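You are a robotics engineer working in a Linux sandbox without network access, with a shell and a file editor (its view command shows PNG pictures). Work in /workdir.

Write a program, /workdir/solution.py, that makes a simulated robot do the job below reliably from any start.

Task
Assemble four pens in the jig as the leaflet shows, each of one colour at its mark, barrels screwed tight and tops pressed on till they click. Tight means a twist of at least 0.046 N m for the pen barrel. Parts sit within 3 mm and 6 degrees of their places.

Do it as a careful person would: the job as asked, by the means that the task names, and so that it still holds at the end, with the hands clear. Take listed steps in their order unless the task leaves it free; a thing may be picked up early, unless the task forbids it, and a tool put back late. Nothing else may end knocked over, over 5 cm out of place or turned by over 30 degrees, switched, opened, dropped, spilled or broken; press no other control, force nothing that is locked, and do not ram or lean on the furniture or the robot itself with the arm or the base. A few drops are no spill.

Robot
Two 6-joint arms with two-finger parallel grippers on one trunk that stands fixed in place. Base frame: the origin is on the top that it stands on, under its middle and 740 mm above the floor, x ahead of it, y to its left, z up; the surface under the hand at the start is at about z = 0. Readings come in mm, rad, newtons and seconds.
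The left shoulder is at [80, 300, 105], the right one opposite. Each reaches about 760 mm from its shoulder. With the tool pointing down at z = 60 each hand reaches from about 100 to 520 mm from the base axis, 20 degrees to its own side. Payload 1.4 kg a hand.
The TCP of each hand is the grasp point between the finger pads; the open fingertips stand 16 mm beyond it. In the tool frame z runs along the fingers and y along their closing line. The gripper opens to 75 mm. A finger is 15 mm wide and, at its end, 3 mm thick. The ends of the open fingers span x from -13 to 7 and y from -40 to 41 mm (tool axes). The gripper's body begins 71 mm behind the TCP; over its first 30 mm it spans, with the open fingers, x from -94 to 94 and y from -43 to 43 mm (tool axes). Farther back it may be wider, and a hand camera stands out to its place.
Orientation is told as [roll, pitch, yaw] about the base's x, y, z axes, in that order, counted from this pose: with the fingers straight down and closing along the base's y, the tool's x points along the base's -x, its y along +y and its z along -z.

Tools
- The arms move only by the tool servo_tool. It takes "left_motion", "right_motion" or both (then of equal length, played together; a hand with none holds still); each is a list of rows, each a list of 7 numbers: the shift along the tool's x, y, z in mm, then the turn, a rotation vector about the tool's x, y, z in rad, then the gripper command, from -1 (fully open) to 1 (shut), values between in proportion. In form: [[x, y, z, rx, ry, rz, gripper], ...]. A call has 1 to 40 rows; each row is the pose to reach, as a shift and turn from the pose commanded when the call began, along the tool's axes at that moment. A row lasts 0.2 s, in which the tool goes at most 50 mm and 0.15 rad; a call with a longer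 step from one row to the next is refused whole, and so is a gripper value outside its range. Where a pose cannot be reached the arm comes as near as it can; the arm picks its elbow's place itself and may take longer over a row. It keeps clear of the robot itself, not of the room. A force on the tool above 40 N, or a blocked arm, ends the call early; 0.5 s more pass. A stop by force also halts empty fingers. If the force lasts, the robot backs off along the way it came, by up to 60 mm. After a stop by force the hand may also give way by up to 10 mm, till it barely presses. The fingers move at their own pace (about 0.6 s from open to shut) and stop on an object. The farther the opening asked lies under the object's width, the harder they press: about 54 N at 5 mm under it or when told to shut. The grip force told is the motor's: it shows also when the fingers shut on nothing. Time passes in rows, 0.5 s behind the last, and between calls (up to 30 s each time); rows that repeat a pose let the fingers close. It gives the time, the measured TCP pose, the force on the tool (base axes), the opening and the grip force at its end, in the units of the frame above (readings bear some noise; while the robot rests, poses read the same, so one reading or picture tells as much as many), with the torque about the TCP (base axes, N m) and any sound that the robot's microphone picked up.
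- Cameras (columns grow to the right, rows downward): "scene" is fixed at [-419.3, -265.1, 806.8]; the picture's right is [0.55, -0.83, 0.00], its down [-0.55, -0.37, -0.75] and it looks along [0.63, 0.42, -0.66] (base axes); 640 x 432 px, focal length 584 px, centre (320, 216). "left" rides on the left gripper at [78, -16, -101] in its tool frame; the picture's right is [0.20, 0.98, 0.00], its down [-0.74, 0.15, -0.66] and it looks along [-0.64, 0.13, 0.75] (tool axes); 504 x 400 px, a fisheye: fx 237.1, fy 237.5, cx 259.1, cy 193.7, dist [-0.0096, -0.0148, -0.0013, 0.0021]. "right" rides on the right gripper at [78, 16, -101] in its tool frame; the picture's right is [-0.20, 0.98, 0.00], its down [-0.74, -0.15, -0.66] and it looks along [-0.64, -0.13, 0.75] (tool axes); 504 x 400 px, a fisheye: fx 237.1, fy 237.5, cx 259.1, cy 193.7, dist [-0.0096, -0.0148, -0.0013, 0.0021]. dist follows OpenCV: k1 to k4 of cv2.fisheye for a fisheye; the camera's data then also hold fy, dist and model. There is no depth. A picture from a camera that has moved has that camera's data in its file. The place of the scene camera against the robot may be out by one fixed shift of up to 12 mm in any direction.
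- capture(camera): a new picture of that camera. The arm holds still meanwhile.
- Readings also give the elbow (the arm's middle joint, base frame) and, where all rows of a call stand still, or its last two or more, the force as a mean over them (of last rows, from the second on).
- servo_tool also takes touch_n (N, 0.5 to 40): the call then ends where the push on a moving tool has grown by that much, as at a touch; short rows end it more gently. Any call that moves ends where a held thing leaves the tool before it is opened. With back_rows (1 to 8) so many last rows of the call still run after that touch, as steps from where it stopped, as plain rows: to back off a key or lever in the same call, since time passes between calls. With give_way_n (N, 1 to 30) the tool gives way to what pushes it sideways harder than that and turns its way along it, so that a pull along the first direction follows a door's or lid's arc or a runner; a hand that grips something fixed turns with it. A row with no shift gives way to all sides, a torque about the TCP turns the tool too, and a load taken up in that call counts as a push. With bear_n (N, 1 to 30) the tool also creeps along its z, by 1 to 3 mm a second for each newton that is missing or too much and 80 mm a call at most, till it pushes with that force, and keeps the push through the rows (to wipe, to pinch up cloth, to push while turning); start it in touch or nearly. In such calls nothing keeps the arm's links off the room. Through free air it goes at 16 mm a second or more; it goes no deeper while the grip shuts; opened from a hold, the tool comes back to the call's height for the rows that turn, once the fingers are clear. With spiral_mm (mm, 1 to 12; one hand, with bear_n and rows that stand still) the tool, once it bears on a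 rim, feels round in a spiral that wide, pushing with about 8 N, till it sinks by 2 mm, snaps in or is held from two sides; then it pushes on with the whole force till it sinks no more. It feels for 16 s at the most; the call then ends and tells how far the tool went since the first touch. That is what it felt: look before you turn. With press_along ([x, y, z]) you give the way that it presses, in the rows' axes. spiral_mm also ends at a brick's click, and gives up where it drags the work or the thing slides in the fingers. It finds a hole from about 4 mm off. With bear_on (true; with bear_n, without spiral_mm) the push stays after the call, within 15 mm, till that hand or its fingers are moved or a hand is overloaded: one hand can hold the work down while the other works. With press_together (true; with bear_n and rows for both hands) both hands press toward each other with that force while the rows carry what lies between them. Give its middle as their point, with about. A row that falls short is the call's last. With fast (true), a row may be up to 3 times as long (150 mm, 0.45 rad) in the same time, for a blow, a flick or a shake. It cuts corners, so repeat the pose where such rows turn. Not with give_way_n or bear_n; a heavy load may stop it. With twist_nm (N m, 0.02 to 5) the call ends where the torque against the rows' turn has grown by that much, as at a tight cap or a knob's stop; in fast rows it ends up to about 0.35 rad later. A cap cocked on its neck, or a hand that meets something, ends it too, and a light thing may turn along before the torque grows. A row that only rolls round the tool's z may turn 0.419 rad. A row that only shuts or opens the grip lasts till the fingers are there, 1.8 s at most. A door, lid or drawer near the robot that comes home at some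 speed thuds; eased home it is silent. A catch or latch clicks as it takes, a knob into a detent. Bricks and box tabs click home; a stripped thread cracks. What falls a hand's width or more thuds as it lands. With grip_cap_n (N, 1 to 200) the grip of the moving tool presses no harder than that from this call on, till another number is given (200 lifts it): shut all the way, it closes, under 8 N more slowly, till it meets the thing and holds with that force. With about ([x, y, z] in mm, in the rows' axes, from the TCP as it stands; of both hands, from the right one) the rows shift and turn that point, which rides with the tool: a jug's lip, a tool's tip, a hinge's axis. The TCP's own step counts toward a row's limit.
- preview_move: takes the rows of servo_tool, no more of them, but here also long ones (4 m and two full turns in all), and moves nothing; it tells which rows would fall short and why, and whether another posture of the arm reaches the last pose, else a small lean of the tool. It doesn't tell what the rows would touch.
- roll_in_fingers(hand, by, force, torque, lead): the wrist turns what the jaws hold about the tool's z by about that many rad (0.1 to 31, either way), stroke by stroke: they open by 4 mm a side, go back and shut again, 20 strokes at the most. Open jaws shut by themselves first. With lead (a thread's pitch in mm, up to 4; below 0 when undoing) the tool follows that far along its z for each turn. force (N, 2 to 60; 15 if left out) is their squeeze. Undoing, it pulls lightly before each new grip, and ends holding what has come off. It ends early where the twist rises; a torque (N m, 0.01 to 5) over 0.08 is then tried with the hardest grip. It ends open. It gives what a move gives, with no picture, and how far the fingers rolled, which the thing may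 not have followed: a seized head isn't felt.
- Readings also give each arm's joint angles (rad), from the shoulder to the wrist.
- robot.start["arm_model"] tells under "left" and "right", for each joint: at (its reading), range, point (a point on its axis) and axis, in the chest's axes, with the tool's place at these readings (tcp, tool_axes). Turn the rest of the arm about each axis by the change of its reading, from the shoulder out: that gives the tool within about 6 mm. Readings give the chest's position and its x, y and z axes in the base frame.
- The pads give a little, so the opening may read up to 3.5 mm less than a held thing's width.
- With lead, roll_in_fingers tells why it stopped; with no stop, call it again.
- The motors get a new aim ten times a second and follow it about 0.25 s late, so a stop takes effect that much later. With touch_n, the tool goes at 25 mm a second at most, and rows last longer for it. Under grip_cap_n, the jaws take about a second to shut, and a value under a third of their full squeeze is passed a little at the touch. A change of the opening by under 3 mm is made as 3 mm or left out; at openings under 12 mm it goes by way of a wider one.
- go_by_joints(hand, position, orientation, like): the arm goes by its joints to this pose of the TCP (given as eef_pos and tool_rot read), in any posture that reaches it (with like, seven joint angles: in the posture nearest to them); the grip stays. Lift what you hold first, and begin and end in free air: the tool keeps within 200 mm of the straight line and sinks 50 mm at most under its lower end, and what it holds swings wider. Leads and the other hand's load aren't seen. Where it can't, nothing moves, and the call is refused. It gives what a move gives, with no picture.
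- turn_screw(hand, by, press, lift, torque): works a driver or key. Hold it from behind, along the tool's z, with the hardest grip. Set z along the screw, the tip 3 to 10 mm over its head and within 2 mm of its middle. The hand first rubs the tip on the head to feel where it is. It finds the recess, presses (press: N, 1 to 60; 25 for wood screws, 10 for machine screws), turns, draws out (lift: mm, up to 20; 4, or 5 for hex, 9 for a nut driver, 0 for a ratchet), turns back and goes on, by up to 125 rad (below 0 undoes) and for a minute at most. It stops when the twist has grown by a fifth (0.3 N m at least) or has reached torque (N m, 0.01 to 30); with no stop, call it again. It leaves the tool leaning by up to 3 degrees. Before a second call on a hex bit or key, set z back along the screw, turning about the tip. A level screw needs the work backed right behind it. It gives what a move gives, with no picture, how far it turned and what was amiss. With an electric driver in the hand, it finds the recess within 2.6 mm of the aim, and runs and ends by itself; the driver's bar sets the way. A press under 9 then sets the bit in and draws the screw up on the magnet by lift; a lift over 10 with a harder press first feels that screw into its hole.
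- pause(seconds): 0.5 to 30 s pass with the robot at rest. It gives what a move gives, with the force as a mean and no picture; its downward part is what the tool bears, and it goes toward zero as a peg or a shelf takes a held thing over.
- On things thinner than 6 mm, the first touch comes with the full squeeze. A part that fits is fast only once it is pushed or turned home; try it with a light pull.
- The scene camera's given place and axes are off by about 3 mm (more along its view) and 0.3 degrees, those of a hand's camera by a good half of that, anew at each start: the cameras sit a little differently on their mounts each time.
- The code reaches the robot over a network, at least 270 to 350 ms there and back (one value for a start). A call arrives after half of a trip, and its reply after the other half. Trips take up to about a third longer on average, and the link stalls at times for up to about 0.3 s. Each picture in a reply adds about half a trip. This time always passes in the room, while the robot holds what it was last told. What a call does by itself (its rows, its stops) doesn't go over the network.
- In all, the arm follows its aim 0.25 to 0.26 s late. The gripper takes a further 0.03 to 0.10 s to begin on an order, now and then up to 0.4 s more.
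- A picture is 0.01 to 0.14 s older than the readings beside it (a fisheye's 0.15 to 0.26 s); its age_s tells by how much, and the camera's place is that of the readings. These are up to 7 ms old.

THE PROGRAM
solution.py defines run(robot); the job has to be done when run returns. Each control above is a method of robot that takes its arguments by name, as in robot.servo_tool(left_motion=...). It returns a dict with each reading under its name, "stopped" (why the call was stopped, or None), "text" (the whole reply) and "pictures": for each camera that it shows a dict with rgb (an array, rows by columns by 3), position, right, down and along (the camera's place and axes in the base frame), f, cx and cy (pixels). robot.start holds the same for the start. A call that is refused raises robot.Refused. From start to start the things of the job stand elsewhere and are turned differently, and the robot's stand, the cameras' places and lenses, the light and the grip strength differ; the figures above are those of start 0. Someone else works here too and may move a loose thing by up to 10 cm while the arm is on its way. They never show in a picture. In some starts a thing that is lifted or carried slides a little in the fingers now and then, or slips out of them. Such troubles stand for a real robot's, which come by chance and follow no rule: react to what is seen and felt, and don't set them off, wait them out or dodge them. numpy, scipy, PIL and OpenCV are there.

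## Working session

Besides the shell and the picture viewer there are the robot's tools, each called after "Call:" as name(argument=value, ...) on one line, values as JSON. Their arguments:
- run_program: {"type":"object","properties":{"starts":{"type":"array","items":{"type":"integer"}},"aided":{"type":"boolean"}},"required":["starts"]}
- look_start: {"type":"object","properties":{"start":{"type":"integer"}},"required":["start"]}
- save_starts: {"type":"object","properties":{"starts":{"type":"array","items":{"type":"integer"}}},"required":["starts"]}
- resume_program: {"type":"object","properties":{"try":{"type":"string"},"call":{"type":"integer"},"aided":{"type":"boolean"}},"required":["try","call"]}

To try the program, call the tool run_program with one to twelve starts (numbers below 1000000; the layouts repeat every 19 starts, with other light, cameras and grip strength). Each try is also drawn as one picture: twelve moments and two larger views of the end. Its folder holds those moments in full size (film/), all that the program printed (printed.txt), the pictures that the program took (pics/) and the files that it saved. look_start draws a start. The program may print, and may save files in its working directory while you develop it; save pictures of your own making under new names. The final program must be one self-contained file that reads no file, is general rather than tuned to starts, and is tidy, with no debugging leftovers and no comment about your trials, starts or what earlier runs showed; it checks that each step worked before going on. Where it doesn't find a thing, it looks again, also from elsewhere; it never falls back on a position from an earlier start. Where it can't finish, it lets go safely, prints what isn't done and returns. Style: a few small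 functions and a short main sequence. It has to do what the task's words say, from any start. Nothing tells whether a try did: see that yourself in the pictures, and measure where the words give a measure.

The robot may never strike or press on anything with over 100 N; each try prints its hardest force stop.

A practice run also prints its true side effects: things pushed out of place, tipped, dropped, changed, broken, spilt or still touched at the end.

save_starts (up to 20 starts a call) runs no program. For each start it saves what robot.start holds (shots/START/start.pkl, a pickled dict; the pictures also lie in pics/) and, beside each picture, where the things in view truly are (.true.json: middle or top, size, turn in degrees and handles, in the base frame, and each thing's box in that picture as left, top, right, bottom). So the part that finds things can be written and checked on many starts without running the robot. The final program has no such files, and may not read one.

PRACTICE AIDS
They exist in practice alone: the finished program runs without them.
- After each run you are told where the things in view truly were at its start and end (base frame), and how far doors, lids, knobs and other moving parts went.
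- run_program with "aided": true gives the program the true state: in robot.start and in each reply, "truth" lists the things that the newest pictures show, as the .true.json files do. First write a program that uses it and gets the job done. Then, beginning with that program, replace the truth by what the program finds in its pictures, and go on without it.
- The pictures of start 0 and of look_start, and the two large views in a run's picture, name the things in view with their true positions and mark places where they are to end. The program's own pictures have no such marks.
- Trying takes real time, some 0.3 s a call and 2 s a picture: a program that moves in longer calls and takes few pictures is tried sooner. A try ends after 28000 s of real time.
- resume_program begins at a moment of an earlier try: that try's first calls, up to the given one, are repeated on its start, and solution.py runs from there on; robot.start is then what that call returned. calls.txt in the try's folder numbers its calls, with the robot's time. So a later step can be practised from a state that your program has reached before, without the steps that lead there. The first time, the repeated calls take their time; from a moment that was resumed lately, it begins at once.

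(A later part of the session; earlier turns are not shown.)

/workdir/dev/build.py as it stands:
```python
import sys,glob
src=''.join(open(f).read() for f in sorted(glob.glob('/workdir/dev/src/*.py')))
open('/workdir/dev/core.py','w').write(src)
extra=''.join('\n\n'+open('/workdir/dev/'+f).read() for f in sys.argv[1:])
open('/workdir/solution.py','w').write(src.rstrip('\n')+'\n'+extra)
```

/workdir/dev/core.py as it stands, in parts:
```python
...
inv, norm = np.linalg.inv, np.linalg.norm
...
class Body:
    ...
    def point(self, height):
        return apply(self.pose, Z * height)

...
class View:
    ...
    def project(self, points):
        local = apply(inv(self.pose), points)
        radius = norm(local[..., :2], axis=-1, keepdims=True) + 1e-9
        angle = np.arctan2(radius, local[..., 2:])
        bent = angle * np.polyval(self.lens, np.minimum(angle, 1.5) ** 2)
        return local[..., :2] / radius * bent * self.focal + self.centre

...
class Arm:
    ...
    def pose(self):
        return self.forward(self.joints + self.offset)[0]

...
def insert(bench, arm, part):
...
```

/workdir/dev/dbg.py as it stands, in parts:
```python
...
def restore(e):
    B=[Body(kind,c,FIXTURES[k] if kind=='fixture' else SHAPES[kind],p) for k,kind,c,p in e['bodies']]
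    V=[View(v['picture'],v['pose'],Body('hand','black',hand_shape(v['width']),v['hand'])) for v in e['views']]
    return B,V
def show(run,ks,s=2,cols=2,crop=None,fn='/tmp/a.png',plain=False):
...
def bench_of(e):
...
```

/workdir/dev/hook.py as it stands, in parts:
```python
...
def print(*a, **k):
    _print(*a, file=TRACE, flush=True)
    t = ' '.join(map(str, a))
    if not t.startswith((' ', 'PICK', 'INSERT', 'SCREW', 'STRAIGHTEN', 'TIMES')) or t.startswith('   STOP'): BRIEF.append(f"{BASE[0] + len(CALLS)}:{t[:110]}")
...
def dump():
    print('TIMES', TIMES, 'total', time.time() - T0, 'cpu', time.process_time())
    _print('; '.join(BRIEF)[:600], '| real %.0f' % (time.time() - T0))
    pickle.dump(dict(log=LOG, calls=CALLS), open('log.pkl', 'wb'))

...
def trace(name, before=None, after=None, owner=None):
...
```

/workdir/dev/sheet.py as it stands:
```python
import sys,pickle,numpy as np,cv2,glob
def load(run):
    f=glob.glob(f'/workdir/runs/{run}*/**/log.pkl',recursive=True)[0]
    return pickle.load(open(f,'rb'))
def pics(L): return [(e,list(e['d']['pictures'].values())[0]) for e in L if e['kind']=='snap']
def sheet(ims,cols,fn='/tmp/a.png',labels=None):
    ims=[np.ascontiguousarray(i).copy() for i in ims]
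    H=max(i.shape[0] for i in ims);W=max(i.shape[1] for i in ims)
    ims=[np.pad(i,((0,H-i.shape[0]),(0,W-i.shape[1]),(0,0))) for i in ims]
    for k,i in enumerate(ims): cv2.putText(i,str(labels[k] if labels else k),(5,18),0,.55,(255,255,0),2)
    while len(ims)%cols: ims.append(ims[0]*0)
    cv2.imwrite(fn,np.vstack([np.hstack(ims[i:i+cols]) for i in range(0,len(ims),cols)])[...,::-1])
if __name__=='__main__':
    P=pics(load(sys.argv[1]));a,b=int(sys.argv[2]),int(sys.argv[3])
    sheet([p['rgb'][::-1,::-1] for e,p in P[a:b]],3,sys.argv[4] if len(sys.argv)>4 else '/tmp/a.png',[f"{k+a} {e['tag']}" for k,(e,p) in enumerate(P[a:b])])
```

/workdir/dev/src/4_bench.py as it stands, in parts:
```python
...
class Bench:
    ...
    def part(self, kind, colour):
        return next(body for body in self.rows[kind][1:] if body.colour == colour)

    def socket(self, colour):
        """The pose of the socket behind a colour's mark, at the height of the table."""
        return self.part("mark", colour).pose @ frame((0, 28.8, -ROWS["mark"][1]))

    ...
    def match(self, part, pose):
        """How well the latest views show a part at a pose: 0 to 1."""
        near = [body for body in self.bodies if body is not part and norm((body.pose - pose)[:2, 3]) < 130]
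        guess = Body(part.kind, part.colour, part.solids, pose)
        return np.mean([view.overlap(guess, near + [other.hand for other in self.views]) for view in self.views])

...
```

```bash
cd /workdir/runs && grep -A200 "PICK .* top" 017_start27/trace.txt | grep -v "settle" | cut -c1-250 | head -130
```

```text
PICK red top call 574 robot 1634.3 real 1975
  plan [('right', 14, 68), ('right', 17, 88), ('right', 21, 108)]
  look 116 call 578 sup 19/314 miss [11.43 -3.37 34.05] foot 15.0 lean [-0. -0.] off [-10.  -7.   1.   1.  22. -43.] sock  TRUE ([355.0, -282.0, 42.0], -90.0, 0, [15.0, 69.0])
  look 117 call 580 sup 21/268 miss [ 0.75 -0.96 -0.32] foot 15.0 lean [-0.  0.] off [-10.  -2.   0.   1.  18. -41.] sock  TRUE ([355.0, -282.0, 42.0], -90.0, 0, [15.0, 69.0])
    grip (0, 50) 11.9 50.0
INSERT red top call 582 robot 1657.4 real 1992
  look 118 call 588 sup 14/869 miss [-1.25 -3.46 31.61] lean [-0.    0.02] hold [ 1.12 -0.02 -0.64] [-0.26  0.01] pen [ 0.92 -0.84] foot 135.6 TRUE ([280.0, -6.0, 163.0], -90.0, 1, [136.0, 191.0])
  look 119 call 593 sup 15/826 miss [ 2.1  -1.7   7.89] lean [-0.01 -0.01] hold [ 1.16 -0.04 -0.35] [-0.25  0.01] pen [ 0.1  -0.35] foot 111.9 TRUE ([283.0, -4.0, 140.0], -90.0, 1, [113.0, 167.0])
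  look 120 call 596 sup 0/777 miss [  0.95  -1.68 -14.94] lean [-0.   -0.01] hold [ 5.62 -0.39 18.96] [-0.24  0.02] pen [-0.19  1.61] foot 89.1 TRUE ([281.0, -3.0, 137.0], -90.0, 2, [110.0, 164.0])
  look 121 call 599 sup 0/791 miss [-0.67  0.29 -2.4 ] lean [0. 0.] hold [ 7.02 -0.49 24.86] [-0.24  0.02] pen [-0.29  1.67] foot 101.6 TRUE ([279.0, 0.0, 156.0], -90.0, 2, [129.0, 184.0])
  lower 119 left -2.7 off [-0.21 -0.42] F [-1.3, -1.0, -2.9] w 11.9
  lower 114.5 left -3.2 off [-0.79 -0.78] F [-1.9, -2.3, -2.9] w 11.9
    press 14 [-0.7, -1.3, 5.2] [ 1. 30. 16. 14.  0. -0.] 
    press 22 [0.0, 0.5, 14.0] [ 2. 30. 21. 26.  0. -2.] 
    press 28 [-0.2, -0.5, 17.9] [ 2. 32. 28. 50. -1. -1.] 
    press 34 [-1.4, -1.2, 22.7] [ 2. 38. 31. 65. -1. -3.] 
    press 38 [-0.8, -0.3, 25.8] [ 2. 47. 34. 65. -2. -2.] 
    press 0 [-0.6, 0.3, -3.2] [ 1. 21. 19. 12. -1.  0.] 
  lower 133 left 3.7 off [1.06 0.02] F [0.7, 1.7, 1.5] w 11.9
  look 122 call 611 sup 0/768 miss [ 2.42 -0.12  4.66] lean [-0. -0.] hold [ 7.74 -0.55 27.98] [-0.24  0.02] pen [-2.9  1.3] foot 108.6 TRUE ([280.0, -1.0, 167.0], -91.0, 2, [139.0, 194.0])
  look 123 call 614 sup 0/728 miss [ -0.44   0.59 -16.14] lean [-0. -0.] hold [13.17 -0.9  50.13] [-0.24  0.02] pen [-2.47 -0.2 ] foot 87.8 TRUE ([277.0, -1.0, 168.0], -91.0, 2, [141.0, 195.0])
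  lower 119 left 3.2 off [-0.16  0.28] F [-5.9, -6.3, -6.7] w 11.9
  lower 119 left 2.7 off [0.49 0.8 ] F [1.2, 1.3, 3.0] w 11.9
  WOBBLE 2.7013767700276077
  lower 114.5 left -4.7 off [-1.52 -2.13] F [0.1, -0.5, -1.7] w 11.9
    press 14 [-2.3, -1.2, 1.5] [ 1. 37. 35.  4.  2. -0.] 
    press 22 [-1.9, -2.9, 0.3] [ 2. 77. 59. 18.  2. -0.] 
    press 28 [-1.1, -0.1, 4.0] [ 2. 93. 66. 27.  3. -2.] 
    press 34 [-0.8, 0.1, 9.1] [ 2. 95. 74. 42.  6. -2.] 
    press 38 [-0.6, -0.1, 3.4] [  4. 139. 102.  57.   9.  -0.] 
    press 0 [0.6, -0.5, -3.3] [-0. 23.  8. 15.  6.  1.] 
  lower 133 left 5.3 off [13.93 16.33] F [2.6, 2.3, 3.8] w 11.9
  look 124 call 630 sup 0/732 miss [ 4.21 11.05  3.42] lean [-0.02 -0.04] hold [13.17 -0.9  50.13] [-0.24  0.02] pen [2.43 3.03] foot 107.4 TRUE ([284.0, 9.0, 190.0], -91.0, 1, [163.0, 218.0])
  look 125 call 635 sup 0/710 miss [15.17 19.07  7.35] lean [-0.04 -0.06] hold [13.17 -0.9  50.13] [-0.24  0.02] pen [2.68 2.74] foot 111.4 TRUE ([293.0, 15.0, 196.0], -91.0, 2, [169.0, 224.0])
  look 126 call 640 sup 0/711 miss [14.97 18.63  7.88] lean [-0.05 -0.06] hold [13.17 -0.9  50.13] [-0.24  0.02] pen [2.55 2.63] foot 111.9 TRUE ([293.0, 15.0, 197.0], -91.0, 3, [169.0, 224.0])
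  look 127 call 645 sup 0/706 miss [14.42 18.88  7.13] lean [-0.05 -0.06] hold [13.17 -0.9  50.13] [-0.24  0.02] pen [2.6  2.25] foot 111.2 TRUE ([292.0, 15.0, 196.0], -91.0, 3, [168.0, 223.0])
  look 128 call 650 sup 0/728 miss [14.45 17.45  6.99] lean [-0.04 -0.05] hold [13.17 -0.9  50.13] [-0.24  0.02] pen [2.96 2.07] foot 111.0 TRUE ([292.0, 14.0, 195.0], -92.0, 2, [168.0, 222.0])
  look 129 call 655 sup 0/701 miss [15.11 18.66  5.28] lean [-0.04 -0.05] hold [13.17 -0.9  50.13] [-0.24  0.02] pen [2.78 1.99] foot 109.3 TRUE ([293.0, 15.0, 194.0], -92.0, 2, [167.0, 222.0])
red top: the hand does not come to rest over its pen
  truth scene [('pen top', [255.0, -282.0, 42.0], -90.0, 0), ('pen top', [293.0, 15.0, 194.0], -92.0, 2), ('pen top', [305.0, -282.0, 42.0], -90.0, 0), ('pen top', [405.0, -282.0, 42.0], -90.0, 0)]
  truth left [('pen top', [255.0, -282.0, 42.0], -90.0, 0), ('pen top', [293.0, 15.0, 194.0], -92.0, 2), ('pen top', [305.0, -282.0, 42.0], -90.0, 0), ('pen top', [405.0, -282.0, 42.0], -90.0, 0)]
  truth right [('pen top', [255.0, -282.0, 42.0], -90.0, 0), ('pen top', [293.0, 15.0, 194.0], -92.0, 2), ('pen top', [305.0, -282.0, 42.0], -90.0, 0), ('pen top', [405.0, -282.0, 42.0], -90.0, 0)]
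INSERT red top call 658 robot None real 2277
  look 131 call 663 sup 0/498 miss [60.08 73.3  61.11] lean [-0.19 -0.24] hold [13.17 -0.9  50.13] [-0.24  0.02] pen [2.32 2.75] foot 166.1 TRUE ([325.0, 59.0, 245.0], -91.0, 16, [216.0, 274.0])
  look 132 call 670 sup 0/681 miss [15.87 22.01  8.66] lean [-0.05 -0.07] hold [13.17 -0.9  50.13] [-0.24  0.02] pen [2.56 2.41] foot 112.7 TRUE ([292.0, 17.0, 199.0], -93.0, 3, [172.0, 227.0])
  look 133 call 675 sup 0/686 miss [16.02 20.41  7.11] lean [-0.05 -0.06] hold [13.17 -0.9  50.13] [-0.24  0.02] pen [2.52 2.14] foot 111.1 TRUE ([293.0, 16.0, 197.0], -93.0, 3, [170.0, 225.0])
  look 134 call 680 sup 0/687 miss [17.41 20.6  10.42] lean [-0.05 -0.07] hold [13.17 -0.9  50.13] [-0.24  0.02] pen [2.76 1.84] foot 114.5 TRUE ([294.0, 16.0, 200.0], -93.0, 3, [173.0, 228.0])
  look 135 call 685 sup 0/698 miss [16.29 21.08  9.01] lean [-0.05 -0.07] hold [13.17 -0.9  50.13] [-0.24  0.02] pen [2.74 1.71] foot 113.0 TRUE ([293.0, 17.0, 198.0], -94.0, 3, [171.0, 226.0])
  look 136 call 690 sup 0/680 miss [17.21 21.59  9.54] lean [-0.05 -0.07] hold [13.17 -0.9  50.13] [-0.24  0.02] pen [2.56 1.9 ] foot 113.6 TRUE ([294.0, 17.0, 199.0], -94.0, 3, [171.0, 227.0])
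  look 137 call 695 sup 0/694 miss [17.21 20.68  7.18] lean [-0.05 -0.06] hold [13.17 -0.9  50.13] [-0.24  0.02] pen [2.51 1.88] foot 111.2 TRUE ([294.0, 16.0, 197.0], -94.0, 3, [170.0, 225.0])
red top: the hand does not come to rest over its pen
  truth scene [('pen top', [255.0, -282.0, 42.0], -90.0, 0), ('pen top', [294.0, 16.0, 197.0], -94.0, 3), ('pen top', [305.0, -282.0, 42.0], -90.0, 0), ('pen top', [405.0, -282.0, 42.0], -90.0, 0)]
  truth left [('pen top', [255.0, -282.0, 42.0], -90.0, 0), ('pen top', [294.0, 16.0, 197.0], -94.0, 3), ('pen top', [305.0, -282.0, 42.0], -90.0, 0), ('pen top', [405.0, -282.0, 42.0], -90.0, 0)]
  truth right [('pen top', [255.0, -282.0, 42.0], -90.0, 0), ('pen top', [294.0, 16.0, 197.0], -94.0, 3), ('pen top', [305.0, -282.0, 42.0], -90.0, 0), ('pen top', [405.0, -282.0, 42.0], -90.0, 0)]
INSERT red top call 698 robot None real 2415
  look 139 call 703 sup 0/487 miss [61.76 75.67 62.13] lean [-0.2  -0.25] hold [13.17 -0.9  50.13] [-0.24  0.02] pen [2.02 2.97] foot 167.2 TRUE ([326.0, 61.0, 247.0], -93.0, 17, [218.0, 276.0])
  look 140 call 710 sup 0/677 miss [17.28 24.1   8.65] lean [-0.06 -0.07] hold [13.17 -0.9  50.13] [-0.24  0.02] pen [2.34 1.64] foot 112.7 TRUE ([293.0, 19.0, 199.0], -95.0, 3, [172.0, 227.0])
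  look 141 call 715 sup 0/682 miss [17.4  21.53  9.95] lean [-0.06 -0.07] hold [13.17 -0.9  50.13] [-0.24  0.02] pen [2.39 1.68] foot 114.0 TRUE ([294.0, 16.0, 200.0], -95.0, 3, [173.0, 228.0])
  look 142 call 720 sup 0/682 miss [17.86 21.5   8.15] lean [-0.05 -0.07] hold [13.17 -0.9  50.13] [-0.24  0.02] pen [2.33 1.79] foot 112.2 TRUE ([294.0, 17.0, 198.0], -95.0, 3, [171.0, 226.0])
  look 143 call 725 sup 0/689 miss [16.9  22.22  8.92] lean [-0.05 -0.07] hold [13.17 -0.9  50.13] [-0.24  0.02] pen [2.37 1.88] foot 113.0 TRUE ([293.0, 17.0, 199.0], -95.0, 3, [171.0, 227.0])
  look 144 call 730 sup 0/683 miss [17.86 22.86  5.77] lean [-0.05 -0.07] hold [13.17 -0.9  50.13] [-0.24  0.02] pen [2.35 1.84] foot 109.8 TRUE ([295.0, 18.0, 196.0], -95.0, 3, [168.0, 223.0])
  look 145 call 735 sup 0/687 miss [16.82 22.05  7.  ] lean [-0.05 -0.07] hold [13.17 -0.9  50.13] [-0.24  0.02] pen [2.4  1.56] foot 111.1 TRUE ([294.0, 18.0, 196.0], -96.0, 3, [169.0, 224.0])
red top: the hand does not come to rest over its pen
  truth scene [('pen top', [255.0, -282.0, 42.0], -90.0, 0), ('pen top', [294.0, 18.0, 197.0], -96.0, 3), ('pen top', [305.0, -282.0, 42.0], -90.0, 0), ('pen top', [405.0, -282.0, 42.0], -90.0, 0)]
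  truth left [('pen top', [255.0, -282.0, 42.0], -90.0, 0), ('pen top', [294.0, 18.0, 197.0], -96.0, 3), ('pen top', [305.0, -282.0, 42.0], -90.0, 0), ('pen top', [405.0, -282.0, 42.0], -90.0, 0)]
  truth right [('pen top', [255.0, -282.0, 42.0], -90.0, 0), ('pen top', [294.0, 18.0, 197.0], -96.0, 3), ('pen top', [305.0, -282.0, 42.0], -90.0, 0), ('pen top', [405.0, -282.0, 42.0], -90.0, 0)]
INSERT red top call 738 robot None real 2530
  look 147 call 743 sup 0/499 miss [60.5  75.47 62.24] lean [-0.19 -0.25] hold [13.17 -0.9  50.13] [-0.24  0.02] pen [1.84 3.09] foot 167.3 TRUE ([325.0, 61.0, 247.0], -95.0, 17, [218.0, 276.0])
  look 148 call 750 sup 0/671 miss [17.88 24.88  9.82] lean [-0.06 -0.07] hold [13.17 -0.9  50.13] [-0.24  0.02] pen [2.33 1.71] foot 113.9 TRUE ([294.0, 20.0, 200.0], -96.0, 4, [172.0, 227.0])
  look 149 call 755 sup 0/683 miss [17.45 22.64  7.73] lean [-0.05 -0.07] hold [13.17 -0.9  50.13] [-0.24  0.02] pen [2.33 1.59] foot 111.8 TRUE ([294.0, 18.0, 198.0], -96.0, 3, [171.0, 226.0])
  look 150 call 760 sup 0/674 miss [17.92 23.25  8.7 ] lean [-0.06 -0.07] hold [13.17 -0.9  50.13] [-0.24  0.02] pen [2.19 1.67] foot 112.8 TRUE ([294.0, 18.0, 199.0], -96.0, 4, [171.0, 226.0])
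  look 151 call 765 sup 0/689 miss [19.09 22.89 10.28] lean [-0.06 -0.07] hold [13.17 -0.9  50.13] [-0.24  0.02] pen [2.31 1.63] foot 114.4 TRUE ([295.0, 18.0, 200.0], -96.0, 4, [172.0, 228.0])
  look 152 call 770 sup 0/681 miss [18.46 22.52  8.66] lean [-0.06 -0.07] hold [13.17 -0.9  50.13] [-0.24  0.02] pen [2.28 1.52] foot 112.7 TRUE ([295.0, 18.0, 199.0], -96.0, 3, [171.0, 226.0])
  look 153 call 775 sup 0/673 miss [18.79 23.74  8.54] lean [-0.06 -0.07] hold [13.17 -0.9  50.13] [-0.24  0.02] pen [2.25 1.54] foot 112.6 TRUE ([295.0, 19.0, 198.0], -97.0, 3, [171.0, 226.0])
red top: the hand does not come to rest over its pen
  truth scene [('pen top', [255.0, -282.0, 42.0], -90.0, 0), ('pen top', [295.0, 19.0, 198.0], -97.0, 3), ('pen top', [305.0, -282.0, 42.0], -90.0, 0), ('pen top', [405.0, -282.0, 42.0], -90.0, 0)]
  truth left [('pen top', [255.0, -282.0, 42.0], -90.0, 0), ('pen top', [295.0, 19.0, 198.0], -97.0, 3), ('pen top', [305.0, -282.0, 42.0], -90.0, 0), ('pen top', [405.0, -282.0, 42.0], -90.0, 0)]
  truth right [('pen top', [255.0, -282.0, 42.0], -90.0, 0), ('pen top', [295.0, 19.0, 198.0], -97.0, 3), ('pen top', [305.0, -282.0, 42.0], -90.0, 0), ('pen top', [405.0, -282.0, 42.0], -90.0, 0)]
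  look 155 call 782 sup 0/362 miss [  71.14 -279.68  -36.85] lean [-0.02 -0.01] hold [13.17 -0.9  50.13] [-0.24  0.02] pen [-0.07  2.59] foot 67.1 TRUE ([358.0, -280.0, 146.0], -97.0, 2, [119.0, 174.0])
  look 156 call 784 sup 0/347 miss [  68.1  -278.16  -53.86] lean [0.01 0.  ] hold [13.17 -0.9  50.13] [-0.24  0.02] pen [1.01 0.14] foot 50.1 TRUE ([357.0, -280.0, 129.0], -97.0, 3, [102.0, 157.0])
    grip (36,) 35.9 0.1
PICK green top call 788 robot 2374.1 real 2664
  plan [('right', 12, 68), ('right', 14, 88), ('right', 21, 108)]
  look 157 call 792 sup 17/297 miss [ 7.87 -1.8  32.32] foot 15.0 lean [ 0. -0.] off [-14.  -7.   5.  -2.  19. -43.] sock  TRUE ([305.0, -282.0, 42.0], -90.0, 0, [15.0, 69.0])
  look 158 call 794 sup 14/279 miss [ 0.82 -0.14 -0.66] foot 15.0 lean [ 0. -0.] off [-11.  -0.  -1.   2.  20. -43.] sock  TRUE ([305.0, -282.0, 42.0], -90.0, 0, [15.0, 69.0])
    grip (0, 50) 11.9 49.9
INSERT green top call 796 robot 2393.9 real 2674
  look 159 call 802 sup 12/1079 miss [-1.71 -4.18 33.45] lean [-0.01  0.01] hold [ 1.66 -0.08  0.07] [-0.22  0.  ] pen [-0.41 -0.91] foot 137.4 TRUE ([279.0, -63.0, 165.0], -90.0, 1, [138.0, 193.0])
  look 160 call 807 sup 12/1043 miss [ 0.85 -0.23  6.93] lean [-0.01 -0.  ] hold [ 1.82 -0.1  -0.33] [-0.21  0.  ] pen [-0.88 -1.78] foot 110.9 TRUE ([281.0, -59.0, 139.0], -91.0, 1, [112.0, 166.0])
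  lower 119 left 0.4 off [ 0.95 -0.07] F [1.2, 1.3, 1.5] w 11.9
  lower 114.5 left 4.4 off [0.71 0.16] F [-4.0, -3.8, -1.5] w 11.9
    press 14 [1.3, 0.9, 13.7] [2. 3. 4. 0. 1. 0.] 
   TEXT 811 ['heard: snap']
    press 22 [0.2, 0.4, 19.1] [ 3.  5.  8.  2.  1. -0.] heard: snap
    press 0 [0.3, 0.0, 0.5] [ 0. -1.  4.  1. -0.  2.] heard: snap
    grip (36,) 35.9 0.0
  look 161 call 816 sup 32/1031 miss [10.08  1.05 31.04] foot 96.5 lean [-0.02 -0.01] off [-14. -26.  40. -19.  34. -45.] sock [-1.06 -1.97] TRUE ([280.0, -60.0, 124.0], -91.0, 0, [97.0, 151.0])
  match [0.81 0.7  0.55 0.42 0.3  0.22 0.14 0.08 0.02 0.   0.   0.  ]
STRAIGHTEN green top call 816 robot None real 2708
  plan [('right', 12, 68), ('right', 14, 88), ('left', 19, -71), ('right', 24, 108), ('left', 21, -91), ('left', 28, -111)]
  look 162 call 820 sup 16/512 miss [ 4.83 -1.07 33.97] foot 96.5 lean [-0.02 -0.  ] off [ -6. -28.  40. -19.  43. -39.] sock [-1.34 -0.73] TRUE ([280.0, -60.0, 124.0], -91.0, 0, [97.0, 151.0])
  look 163 call 822 sup 13/491 miss [-0.2   0.55  0.16] foot 96.5 lean [-0.02  0.  ] off [ -3. -26.  38. -20.  49. -39.] sock [-1.87 -0.08] TRUE ([280.0, -60.0, 124.0], -91.0, 0, [97.0, 151.0])
    grip (0, 15) 12.4 13.3
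    grip (36,) 36.2 0.1
  look 164 call 828 sup 24/1034 miss [ 8.3  -1.39 30.16] foot 96.5 lean [ 0.   -0.02] off [-11. -29.  45. -24.  38. -43.] sock [ 0.76 -2.97] TRUE ([282.0, -61.0, 124.0], -91.0, 1, [97.0, 152.0])
  plan [('right', 12, 68), ('right', 14, 88), ('left', 21, -71), ('right', 24, 108), ('left', 24, -91), ('left', 30, -111)]
  look 165 call 832 sup 13/514 miss [ 4.06 -2.7  32.74] foot 96.5 lean [-0.   -0.01] off [ -4. -33.  47. -24.  44. -39.] sock [ 0.57 -1.5 ] TRUE ([282.0, -61.0, 124.0], -91.0, 1, [97.0, 152.0])
  look 166 call 834 sup 14/490 miss [ 0.68  1.   -0.44] foot 96.5 lean [-0.01 -0.  ] off [  3. -30.  42. -22.  55. -35.] sock [-0.26 -0.53] TRUE ([282.0, -61.0, 124.0], -91.0, 1, [97.0, 152.0])
    grip (0, 15) 13.0 10.9
    grip (36,) 35.9 0.0
  look 167 call 841 sup 28/1023 miss [ 9.73 -0.86 29.1 ] foot 96.5 lean [ 0.01 -0.02] off [ -6. -31.  48. -27.  42. -40.] sock [ 1.3  -3.39] TRUE ([283.0, -61.0, 124.0], -91.0, 2, [97.0, 152.0])
  plan [('right', 12, 68), ('right', 14, 88), ('left', 21, -71), ('right', 26, 108), ('left', 24, -91), ('left', 30, -111)]
  look 168 call 845 sup 13/500 miss [ 4.44 -2.43 32.13] foot 96.5 lean [ 0.   -0.01] off [ -2. -36.  49. -25.  48. -36.] sock [ 1.14 -1.86] TRUE ([283.0, -61.0, 124.0], -91.0, 2, [97.0, 152.0])
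  look 169 call 847 sup 12/486 miss [ 0.46 -0.28 -0.95] foot 96.5 lean [ 0. -0.] off [  3. -33.  45. -26.  55. -34.] sock [ 0.89 -0.49] TRUE ([283.0, -61.0, 124.0], -91.0, 2, [97.0, 152.0])
    grip (0, 15) 12.8 13.4
    grip (36,) 35.8 0.1
  look 170 call 853 sup 25/1043 miss [ 9.25 -1.15 28.93] foot 96.5 lean [ 0.01 -0.03] off [ -8. -35.  51. -29.  42. -40.] sock [ 1.57 -3.53] TRUE ([283.0, -61.0, 124.0], -91.0, 2, [97.0, 152.0])
  plan [('right', 12, 68), ('right', 14, 88), ('left', 21, -71), ('right', 26, 108), ('left', 24, -91), ('left', 30, -111)]
  look 171 call 857 sup 13/495 miss [ 4.93 -2.9  32.06] foot 96.5 lean [ 0.01 -0.01] off [ -1. -38.  53. -27.  48. -35.] sock [ 1.74 -1.81] TRUE ([283.0, -61.0, 124.0], -91.0, 2, [97.0, 152.0])
  look 172 call 859 sup 13/486 miss [ 0.62  0.18 -1.62] foot 96.5 lean [ 0.01 -0.01] off [  6. -34.  46. -26.  56. -32.] sock [ 1.26 -0.99] TRUE ([283.0, -61.0, 124.0], -91.0, 2, [97.0, 152.0])
    grip (0, 15) 12.8 13.4
    grip (36,) 35.8 0.2
  look 173 call 866 sup 28/1032 miss [10.16 -0.56 27.95] foot 96.5 lean [ 0.01 -0.03] off [ -7. -36.  52. -29.  44. -40.] sock [ 1.5  -3.54] TRUE ([284.0, -61.0, 124.0], -91.0, 2, [97.0, 152.0])
PICK black top call 866 robot None real 2801
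  plan [('right', 12, 68), ('right', 17, 88)]
  look 174 call 870 sup 14/261 miss [11.81  2.42 37.8 ] foot 15.0 lean [-0.01  0.01] off [-11. -20.  13.  -5.  23. -38.] sock  TRUE ([405.0, -282.0, 42.0], -90.0, 0, [15.0, 69.0])
  look 175 call 872 sup 17/269 miss [ 3.34 -0.22 -2.02] foot 15.0 lean [-0.01  0.01] off [-10.  -5.   4.   0.  19. -38.] sock  TRUE ([405.0, -282.0, 42.0], -90.0, 0, [15.0, 69.0])
  look 176 call 874 sup 18/272 miss [ 1.   -1.25 -0.97] foot 15.0 lean [-0.01  0.  ] off [ -8.  -0.  -1.   3.  21. -40.] sock  TRUE ([405.0, -282.0, 42.0], -90.0, 0, [15.0, 69.0])
    grip (0, 50) 11.9 49.9
INSERT black top call 876 robot 2596.6 real 2820
```

```bash
cd /workdir/dev && python3 -c "
from dbg import *
show('017_start27',[118,119,120,160,163,164],s=4,cols=4,crop=lambda e,B,v,d:(np.array([503,399])-v.project(np.array([280,-2 if 'red' in e['tag'] else -58,135.])),100,120))
"
```

```text
(no output)
```

View /tmp/a.png

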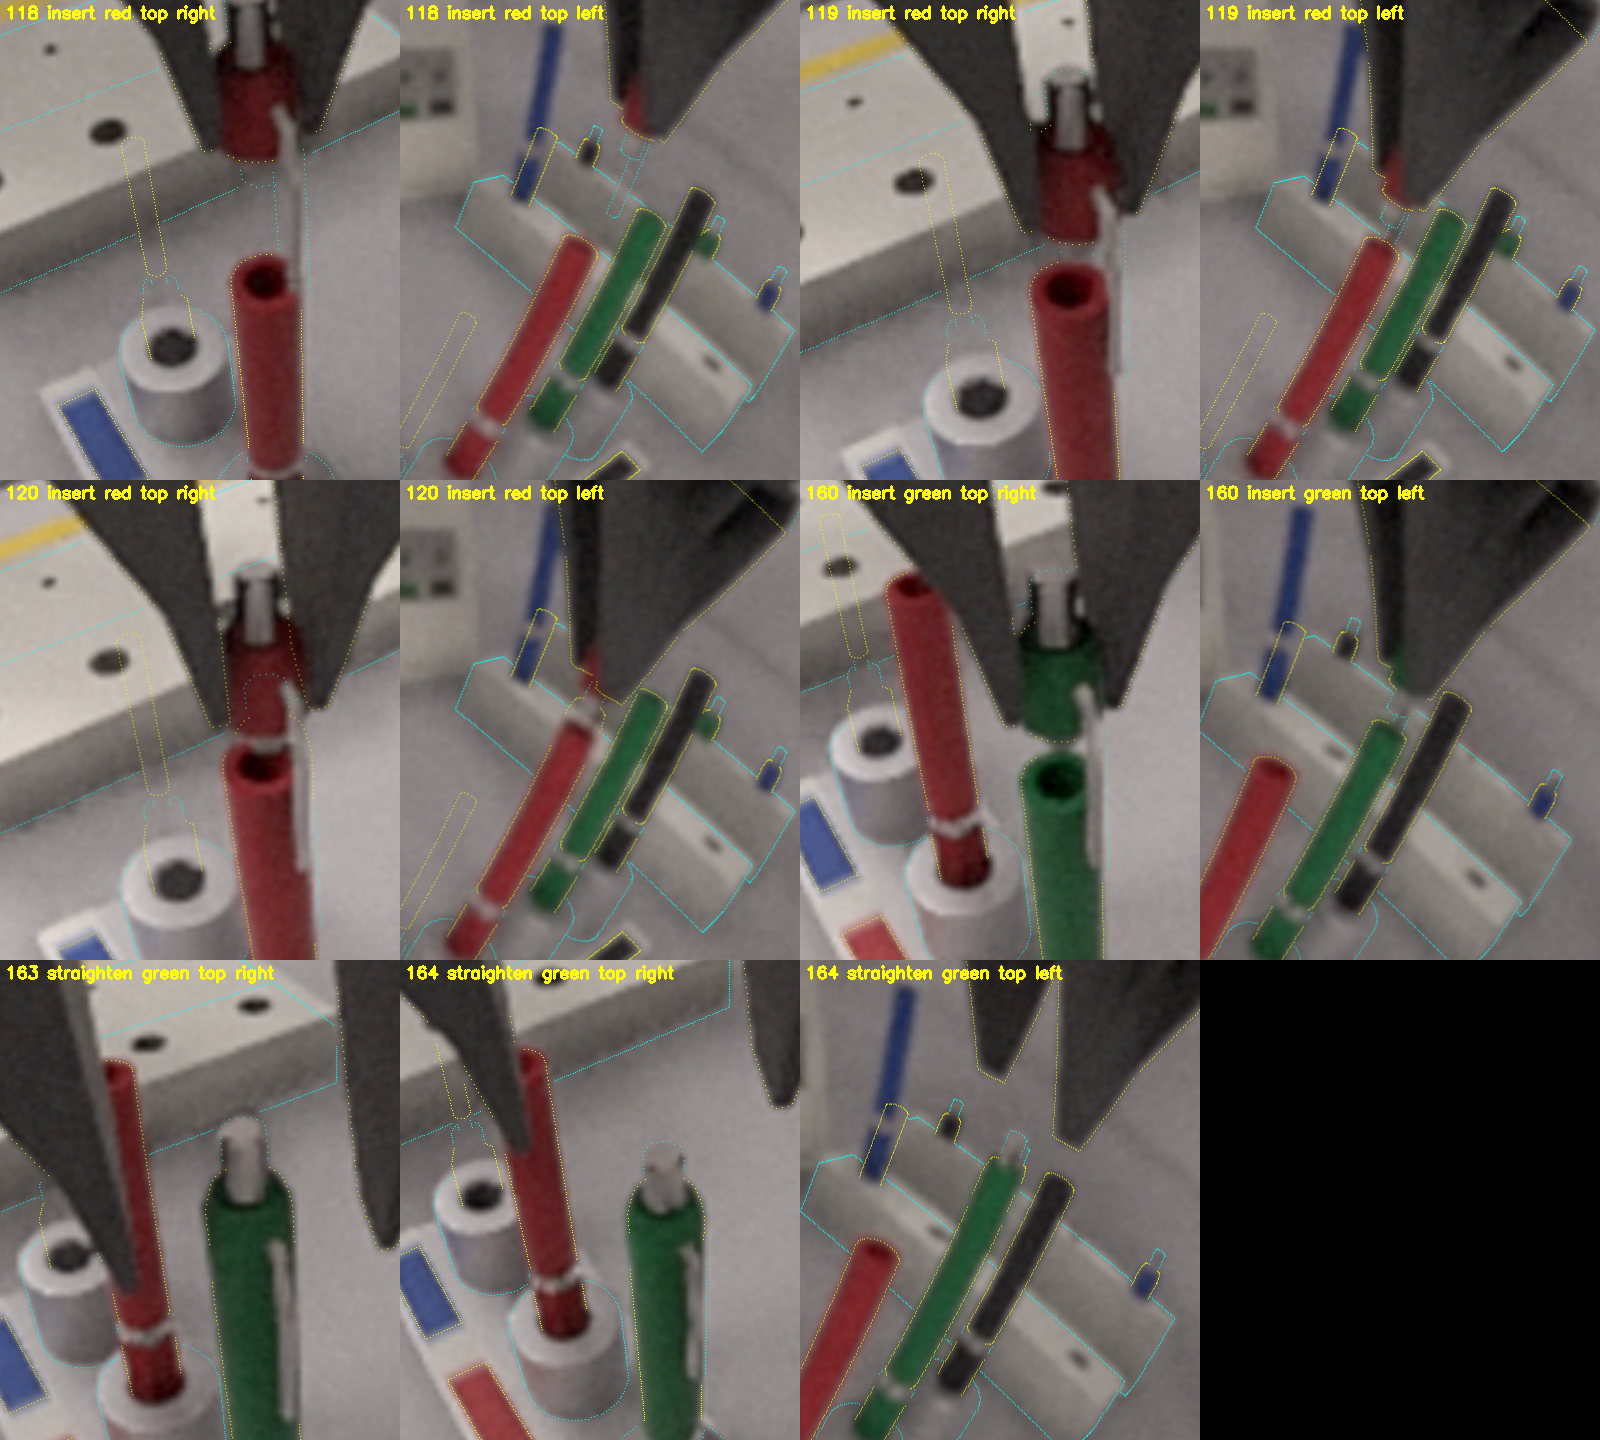

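```bash
cd /workdir/runs && cat > /tmp/lean.py <<'E'
import re,sys,glob,numpy as np
SH={0:(0,0),1:(0,0),7:(0,0),9:(0,0),11:(0,0),14:(0,0),18:(0,0),3:(-50,0),10:(-50,0),6:(50,100),12:(50,0),13:(0,50)}
for d in sorted(glob.glob(f'/workdir/runs/{sys.argv[1]}_*')):
    s=int(d.split('start')[1]);dx,dy=SH.get(s%19,(50,-50));print('==',s)
    col=None;out=''
    for l in open(d+'/trace.txt'):
        m=re.match(r'(PICK|INSERT|STRAIGHTEN|SCREW) (\w+) (\w+)',l)
        if m:
            if m[1] in('SCREW','PICK') or (m[1]=='INSERT' and False): print(out) if '(' in out else 0;out=f'{m[1]} {m[2]} {m[3]}:'
            col,kind=m[2],m[3]
        m=re.search(r'look (\d+).*sock \[(.*?)\] TRUE \(\[(.*?)\], (\S+),',l)
        if m and kind=='top':
            e=np.array(m[2].split(),float);t=np.array(m[3].split(','),float)[:2]-(230+dx,dy+{'blue':104,'red':48,'green':-8,'black':-64}[col]-2)
            out+=f' [{m[1]}] est({e[0]:.1f},{e[1]:.1f}) true({t[0]:.0f},{t[1]:.0f},{m[4]})'
    print(out)
E
python3 /tmp/lean.py 017 | cut -c1-420
```

```text
== 13
PICK blue top: [90] est(-2.5,2.7) true(-2,2,-90.0) [91] est(-1.9,1.1) true(-2,2,-90.0) [92] est(-2.6,2.1) true(-2,2,-90.0) [93] est(-0.7,0.4) true(-1,0,-90.0)
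PICK red top: [99] est(-0.0,-1.2) true(0,0,-93.0)
PICK green top: [106] est(1.0,0.3) true(1,0,-93.0)
PICK black top: [113] est(0.3,-1.6) true(0,-1,-92.0) [114] est(0.0,-1.5) true(0,-1,-92.0) [115] est(-0.1,-1.8) true(0,-1,-92.0) [116] est(0.3,-1.0) true(0,0,-92.0)
== 19
PICK blue top: [91] est(-2.5,-2.2) true(-3,-1,-93.0) [92] est(-2.3,-1.0) true(-3,-1,-93.0) [93] est(-3.1,-0.4) true(-3,-1,-93.0) [94] est(0.2,0.0) true(0,0,-93.0)
PICK red top: [101] est(0.3,-0.5) true(0,0,-92.0)
PICK green top: [106] est(0.5,0.9) true(0,0,-90.0)
PICK black top: [114] est(0.2,-0.5) true(0,0,-92.0)
== 21
PICK blue top: [84] est(0.5,-1.0) true(0,0,-89.0)
PICK red top: [92] est(0.6,-1.7) true(0,0,-91.0) [93] est(0.9,-0.4) true(0,0,-91.0) [94] est(0.2,0.4) true(0,0,-91.0) [95] est(-0.0,-1.7) true(0,0,-91.0) [96] est(0.1,-0.2) true(0,0,-91.0) [97] est(0.1,0.7) true(0,0,-91.0) [98] est(-0.1,-1.1) true(0,0,-91.0)
PICK green top: [104] est(-0.4,1.8) true(0,3,-90.0) [105] est(-0.5,3.2) true(0,3,-90.0) [106] est(-0.7,4.2) true(0,3,-90.0) [107] est(0.8,0.1) true(1,1,-90.0)
PICK black top: [113] est(-0.6,-3.4) true(0,-2,-91.0) [114] est(-0.6,-2.8) true(0,-2,-91.0) [115] est(-1.1,-3.0) true(0,-2,-91.0) [116] est(-0.3,-2.0) true(0,0,-91.0) [117] est(-0.4,-1.4) true(0,0,-91.0) [118] est(-0.6,-0.8) true(0,0,-91.0) [119] est(-0.6,-1.8) true(0,0,-91.0) [120] est(-0.6,-1.4) true(0,0,-91.0) [121] est(-1.1,-1.8) true(0,0,-91.0) [122] est(-0.9,-1.6) true(0,0,-91.0) [123] est(-0.6,-1.9) true(0,0,-
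== 22

== 25
PICK red top: [103] est(-0.4,-1.4) true(-1,0,-90.0)
PICK green top: [108] est(0.3,-0.4) true(0,0,-87.0)
PICK black top: [113] est(1.6,-0.0) true(1,0,-89.0) [114] est(1.4,-0.6) true(1,0,-89.0) [115] est(1.3,-0.7) true(1,0,-89.0) [116] est(1.2,-0.7) true(1,0,-89.0) [117] est(0.4,-0.2) true(0,0,-88.0)
== 27
PICK green top: [161] est(-1.1,-2.0) true(0,0,-91.0) [162] est(-1.3,-0.7) true(0,0,-91.0) [163] est(-1.9,-0.1) true(0,0,-91.0) [164] est(0.8,-3.0) true(2,-1,-91.0) [165] est(0.6,-1.5) true(2,-1,-91.0) [166] est(-0.3,-0.5) true(2,-1,-91.0) [167] est(1.3,-3.4) true(3,-1,-91.0) [168] est(1.1,-1.9) true(3,-1,-91.0) [169] est(0.9,-0.5) true(3,-1,-91.0) [170] est(1.6,-3.5) true(3,-1,-91.0) [171] est(1.7,-1.8) true(3,-1,-91
PICK black top: [180] est(-2.5,-5.0) true(-1,-2,-90.0) [181] est(-2.2,-3.6) true(-1,-2,-90.0) [182] est(-2.4,-3.9) true(-1,-2,-90.0) [183] est(-1.4,-3.1) true(0,-1,-91.0) [184] est(-1.3,-2.1) true(0,-1,-91.0) [185] est(-1.5,-2.3) true(0,-1,-91.0) [186] est(-1.2,-1.3) true(0,-1,-91.0) [187] est(-1.4,-2.5) true(0,0,-91.0) [188] est(-1.2,-1.6) true(0,0,-91.0) [189] est(-1.2,-1.3) true(0,0,-91.0) [190] est(-1.3,-2.7) tru
== 28
PICK green top: [164] est(-0.1,-1.6) true(0,0,-90.0) [165] est(2.2,-2.0) true(0,0,-90.0) [166] est(0.5,-0.8) true(0,0,-90.0) [167] est(-0.2,-0.5) true(0,0,-90.0) [168] est(-0.7,-1.4) true(0,0,-90.0) [169] est(-0.1,-1.0) true(0,0,-90.0) [170] est(-0.4,-0.8) true(0,0,-90.0) [171] est(0.6,-1.7) true(0,0,-90.0) [172] est(-0.1,-0.3) true(0,0,-90.0) [173] est(-0.2,-1.3) true(0,0,-90.0)
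== 29
PICK blue top: [85] est(-0.1,1.0) true(0,1,-89.0)
PICK red top: [97] est(0.8,0.6) true(1,3,-82.0)
PICK black top: [104] est(0.6,-1.2) true(0,0,-88.0)
== 31
PICK green top: [154] est(1.1,0.4) true(2,1,-90.0)
PICK black top: [159] est(-0.7,-5.3) true(-1,-2,-90.0) [160] est(-0.6,-4.0) true(-1,-2,-90.0) [161] est(-1.0,-3.7) true(-1,-2,-90.0) [162] est(0.7,-2.7) true(0,0,-90.0) [163] est(0.6,-1.7) true(0,0,-90.0) [164] est(0.3,-1.2) true(0,0,-90.0) [165] est(0.2,-0.6) true(0,0,-90.0) [166] est(0.3,-2.5) true(0,0,-90.0) [167] est(0.5,-1.9) true(0,0,-90.0) [168] est(0.2,-1.2) true(0,0,-90.0) [169] est(0.1,-2.7) true(0,0,-91.0)
== 33
PICK blue top: [90] est(-2.8,-3.7) true(-3,-1,-90.0) [91] est(-1.9,-1.6) true(-3,-1,-90.0) [92] est(-2.4,-0.9) true(-3,-1,-90.0) [93] est(-2.5,-0.8) true(-3,-1,-90.0) [94] est(0.5,-0.6) true(0,0,-90.0)
PICK red top: [101] est(-0.8,0.5) true(-1,2,-91.0)
PICK green top: [108] est(-0.5,0.8) true(0,3,-90.0)
PICK black top: [115] est(-0.9,-3.9) true(-1,-2,-91.0) [116] est(-1.0,-3.4) true(-1,-2,-91.0) [117] est(-1.4,-3.2) true(-1,-2,-91.0) [118] est(-0.4,-2.7) true(0,-1,-91.0) [119] est(-0.2,-2.4) true(0,-1,-91.0) [120] est(-0.8,-2.5) true(0,-1,-91.0) [121] est(-0.8,-2.3) true(0,-1,-91.0) [122] est(-0.2,-2.3) true(0,0,-92.0) [123] est(-0.2,-1.9) true(0,0,-92.0) [124] est(-0.8,-1.7) true(0,0,-92.0) [125] est(-0.8,-1.6) tru
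```

```bash
cd /workdir/dev && cat > /tmp/leanfit.py <<'E'
import sys;sys.path.insert(0,'/workdir/dev')
from dbg import *
SH={0:(0,0),1:(0,0),7:(0,0),9:(0,0),11:(0,0),14:(0,0),18:(0,0),3:(-50,0),10:(-50,0),6:(50,100),12:(50,0),13:(0,50)}
YS={'blue':104,'red':48,'green':-8,'black':-64}
S=[]
for s in (13,19,21,25,29,33):
    L=pickle.load(open(f'/workdir/runs/017_start{s}/log.pkl','rb'))['log'];dx,dy=SH.get(s%19,(50,-50))
    for k,e in enumerate(L):
        if not e['tag'].endswith(' top') or len(e['views'])!=2: continue
        col=e['tag'].split()[1]
        if 'top' not in e['pens'][col]: continue
        T=[t for v in e['views'] for t in v['truth'] or [] if 'top' in t['name']]
        nom=np.array([230+dx,dy+YS[col]-1.83])
        t=min(T,key=lambda t:norm(t['centre'][:2]-nom))
        S.append((s,k,col,e,np.array(t['centre'][:2])-nom))
pickle.dump(S,open('/tmp/leanS.pkl','wb'))
print(len(S))
for s,k,col,e,t in S:
    b=bench_of(e);top=b.part('top',col);B,V=restore(e)
    print(s,k,col,t,(top.point(27)-b.socket(col)[:3,3])[:2],(b.part('grip',col).point(40)-b.socket(col)[:3,3])[:2],[ (v.pose[:3,3]-top.point(40)).round() for v in V])
E
python3 build.py hook.py; python3 /tmp/leanfit.py
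```

```text
38
13 90 blue [-2.    1.83] [-2.17  2.45] [-0.32  0.62] [array([-54.,  97.,  99.]), array([ -81., -263.,  109.])]
13 93 blue [-1.   -0.17] [-0.54  0.41] [0.02 0.22] [array([-48.,  80., 123.]), array([ -83., -261.,  109.])]
13 99 red [ 0.   -0.17] [ 0.08 -1.07] [ 0.22 -0.31] [array([-54., -97., 107.]), array([-82., 251., 121.])]
13 106 green [ 1.   -0.17] [0.98 0.21] [ 0.32 -0.11] [array([-53., -92., 118.]), array([-81., 254., 119.])]
13 113 black [ 0.   -1.17] [ 0.28 -1.51] [ 0.14 -0.51] [array([-50., -91., 117.]), array([-79., 257., 119.])]
13 116 black [ 0.   -0.17] [ 0.28 -0.96] [ 0.16 -0.43] [array([-49., -88., 119.]), array([-80., 256., 119.])]
19 91 blue [-3.   -1.17] [-2.15 -1.97] [-0.37 -0.45] [array([-50., -97., 103.]), array([-81., 257., 125.])]
19 94 blue [ 0.   -0.17] [0.3  0.05] [0.36 0.09] [array([-49.,  87., 118.]), array([ -85., -261.,  123.])]
19 101 red [ 0.   -0.17] [ 0.32 -0.51] [ 0.25 -0.28] [array([-52., -93., 113.]), array([-82., 256., 123.])]
19 106 green [ 0.   -0.17] [0.53 0.77] [0.17 0.03] [array([-49., -87., 122.]), array([-81., 257., 119.])]
19 114 black [ 0.   -0.17] [ 0.2  -0.53] [ 0.16 -0.3 ] [array([-48., -85., 120.]), array([-79., 259., 120.])]
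21 84 blue [ 0.   -0.17] [ 0.56 -0.97] [ 0.32 -0.27] [array([-53., -93., 106.]), array([-95., 258., 106.])]
21 92 red [ 0.   -0.17] [ 0.61 -1.57] [ 0.39 -0.54] [array([-51., -85., 112.]), array([-93., 262., 120.])]
21 95 red [ 0.   -0.17] [ 0.05 -1.56] [ 0.12 -0.56] [array([-48., -85., 115.]), array([-93., 262., 119.])]
21 98 red [ 0.   -0.17] [-0.03 -1.07] [ 0.07 -0.37] [array([-49., -86., 115.]), array([-93., 261., 119.])]
21 104 green [0.   2.83] [-0.24  1.54] [0.07 0.23] [array([-48., -83., 119.]), array([-92., 257., 121.])]
21 107 green [1.   0.83] [ 0.83 -0.04] [ 0.38 -0.25] [array([-50., -85., 118.]), array([-93., 258., 121.])]
21 113 black [ 0.   -2.17] [-0.48 -3.03] [-0.02 -0.81] [array([-49., -85., 113.]), array([-90., 266., 121.])]
21 116 black [ 0.   -0.17] [-0.21 -1.83] [ 0.05 -0.6 ] [array([-47., -81., 115.]), array([-91., 264., 121.])]
21 119 black [ 0.   -0.17] [-0.55 -1.61] [-0.17 -0.5 ] [array([-46., -80., 116.]), array([-91., 264., 121.])]
21 123 black [ 0.   -0.17] [-0.48 -1.76] [-0.07 -0.61] [array([-47., -81., 117.]), array([-91., 264., 121.])]
21 126 black [ 0.   -0.17] [-0.43 -1.67] [-0.12 -0.51] [array([-45., -79., 117.]), array([-91., 264., 121.])]
25 103 red [-1.   -0.17] [-0.25 -1.36] [ 0.16 -0.54] [array([ -64., -106.,   85.]), array([-83., 252., 120.])]
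25 108 green [ 0.   -0.17] [ 0.31 -0.45] [ 0.16 -0.2 ] [array([-61., -99., 104.]), array([-76., 256., 117.])]
25 113 black [ 1.   -0.17] [ 1.49 -0.09] [ 0.41 -0.15] [array([-56., -90., 124.]), array([-77., 258., 118.])]
25 117 black [ 0.   -0.17] [ 0.36 -0.14] [0.1  0.06] [array([-45.,  91., 113.]), array([ -81., -255.,  123.])]
29 85 blue [0.   0.83] [-0.05  0.9 ] [0.1 0.2] [array([-55., 110.,  83.]), array([ -80., -260.,  103.])]
29 97 red [1.   2.83] [0.78 0.49] [ 0.4  -0.06] [array([-48., -93., 112.]), array([-83., 253., 125.])]
29 104 black [ 0.   -0.17] [ 0.56 -1.2 ] [ 0.2  -0.56] [array([-48., -86., 115.]), array([-79., 261., 119.])]
33 90 blue [-3.   -1.17] [-2.36 -3.29] [-0.4  -0.78] [array([-52., -99.,  99.]), array([-83., 259., 125.])]
33 94 blue [ 0.   -0.17] [ 0.53 -0.51] [ 0.3  -0.08] [array([-52.,  88., 128.]), array([ -89., -260.,  125.])]
33 101 red [-1.    1.83] [-0.6   0.45] [-0.09  0.08] [array([-53., -95., 108.]), array([-82., 257., 124.])]
33 108 green [0.   2.83] [-0.35  0.61] [ 0.03 -0.01] [array([-51., -90., 116.]), array([-84., 257., 121.])]
33 115 black [-1.   -2.17] [-0.77 -3.49] [-0.05 -0.92] [array([-49., -88., 113.]), array([-81., 266., 121.])]
33 118 black [ 0.   -1.17] [-0.27 -2.42] [ 0.01 -0.67] [array([-48., -86., 116.]), array([-82., 264., 121.])]
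33 122 black [ 0.   -0.17] [-0.15 -2.13] [-0.02 -0.66] [array([-46., -84., 117.]), array([-83., 263., 121.])]
33 126 black [ 0.   -0.17] [-0.49 -2.13] [ 0.  -0.7] [array([-47., -84., 117.]), array([-83., 263., 121.])]
33 130 black [ 0.   -0.17] [-0.44 -2.15] [ 0.   -0.69] [array([-47., -83., 117.]), array([-83., 263., 121.])]
```

```bash
cd /workdir/dev && python3 -c "
from dbg import *
show('017_start33',[108,115],s=2,cols=2)
"
```

```text
(no output)
```

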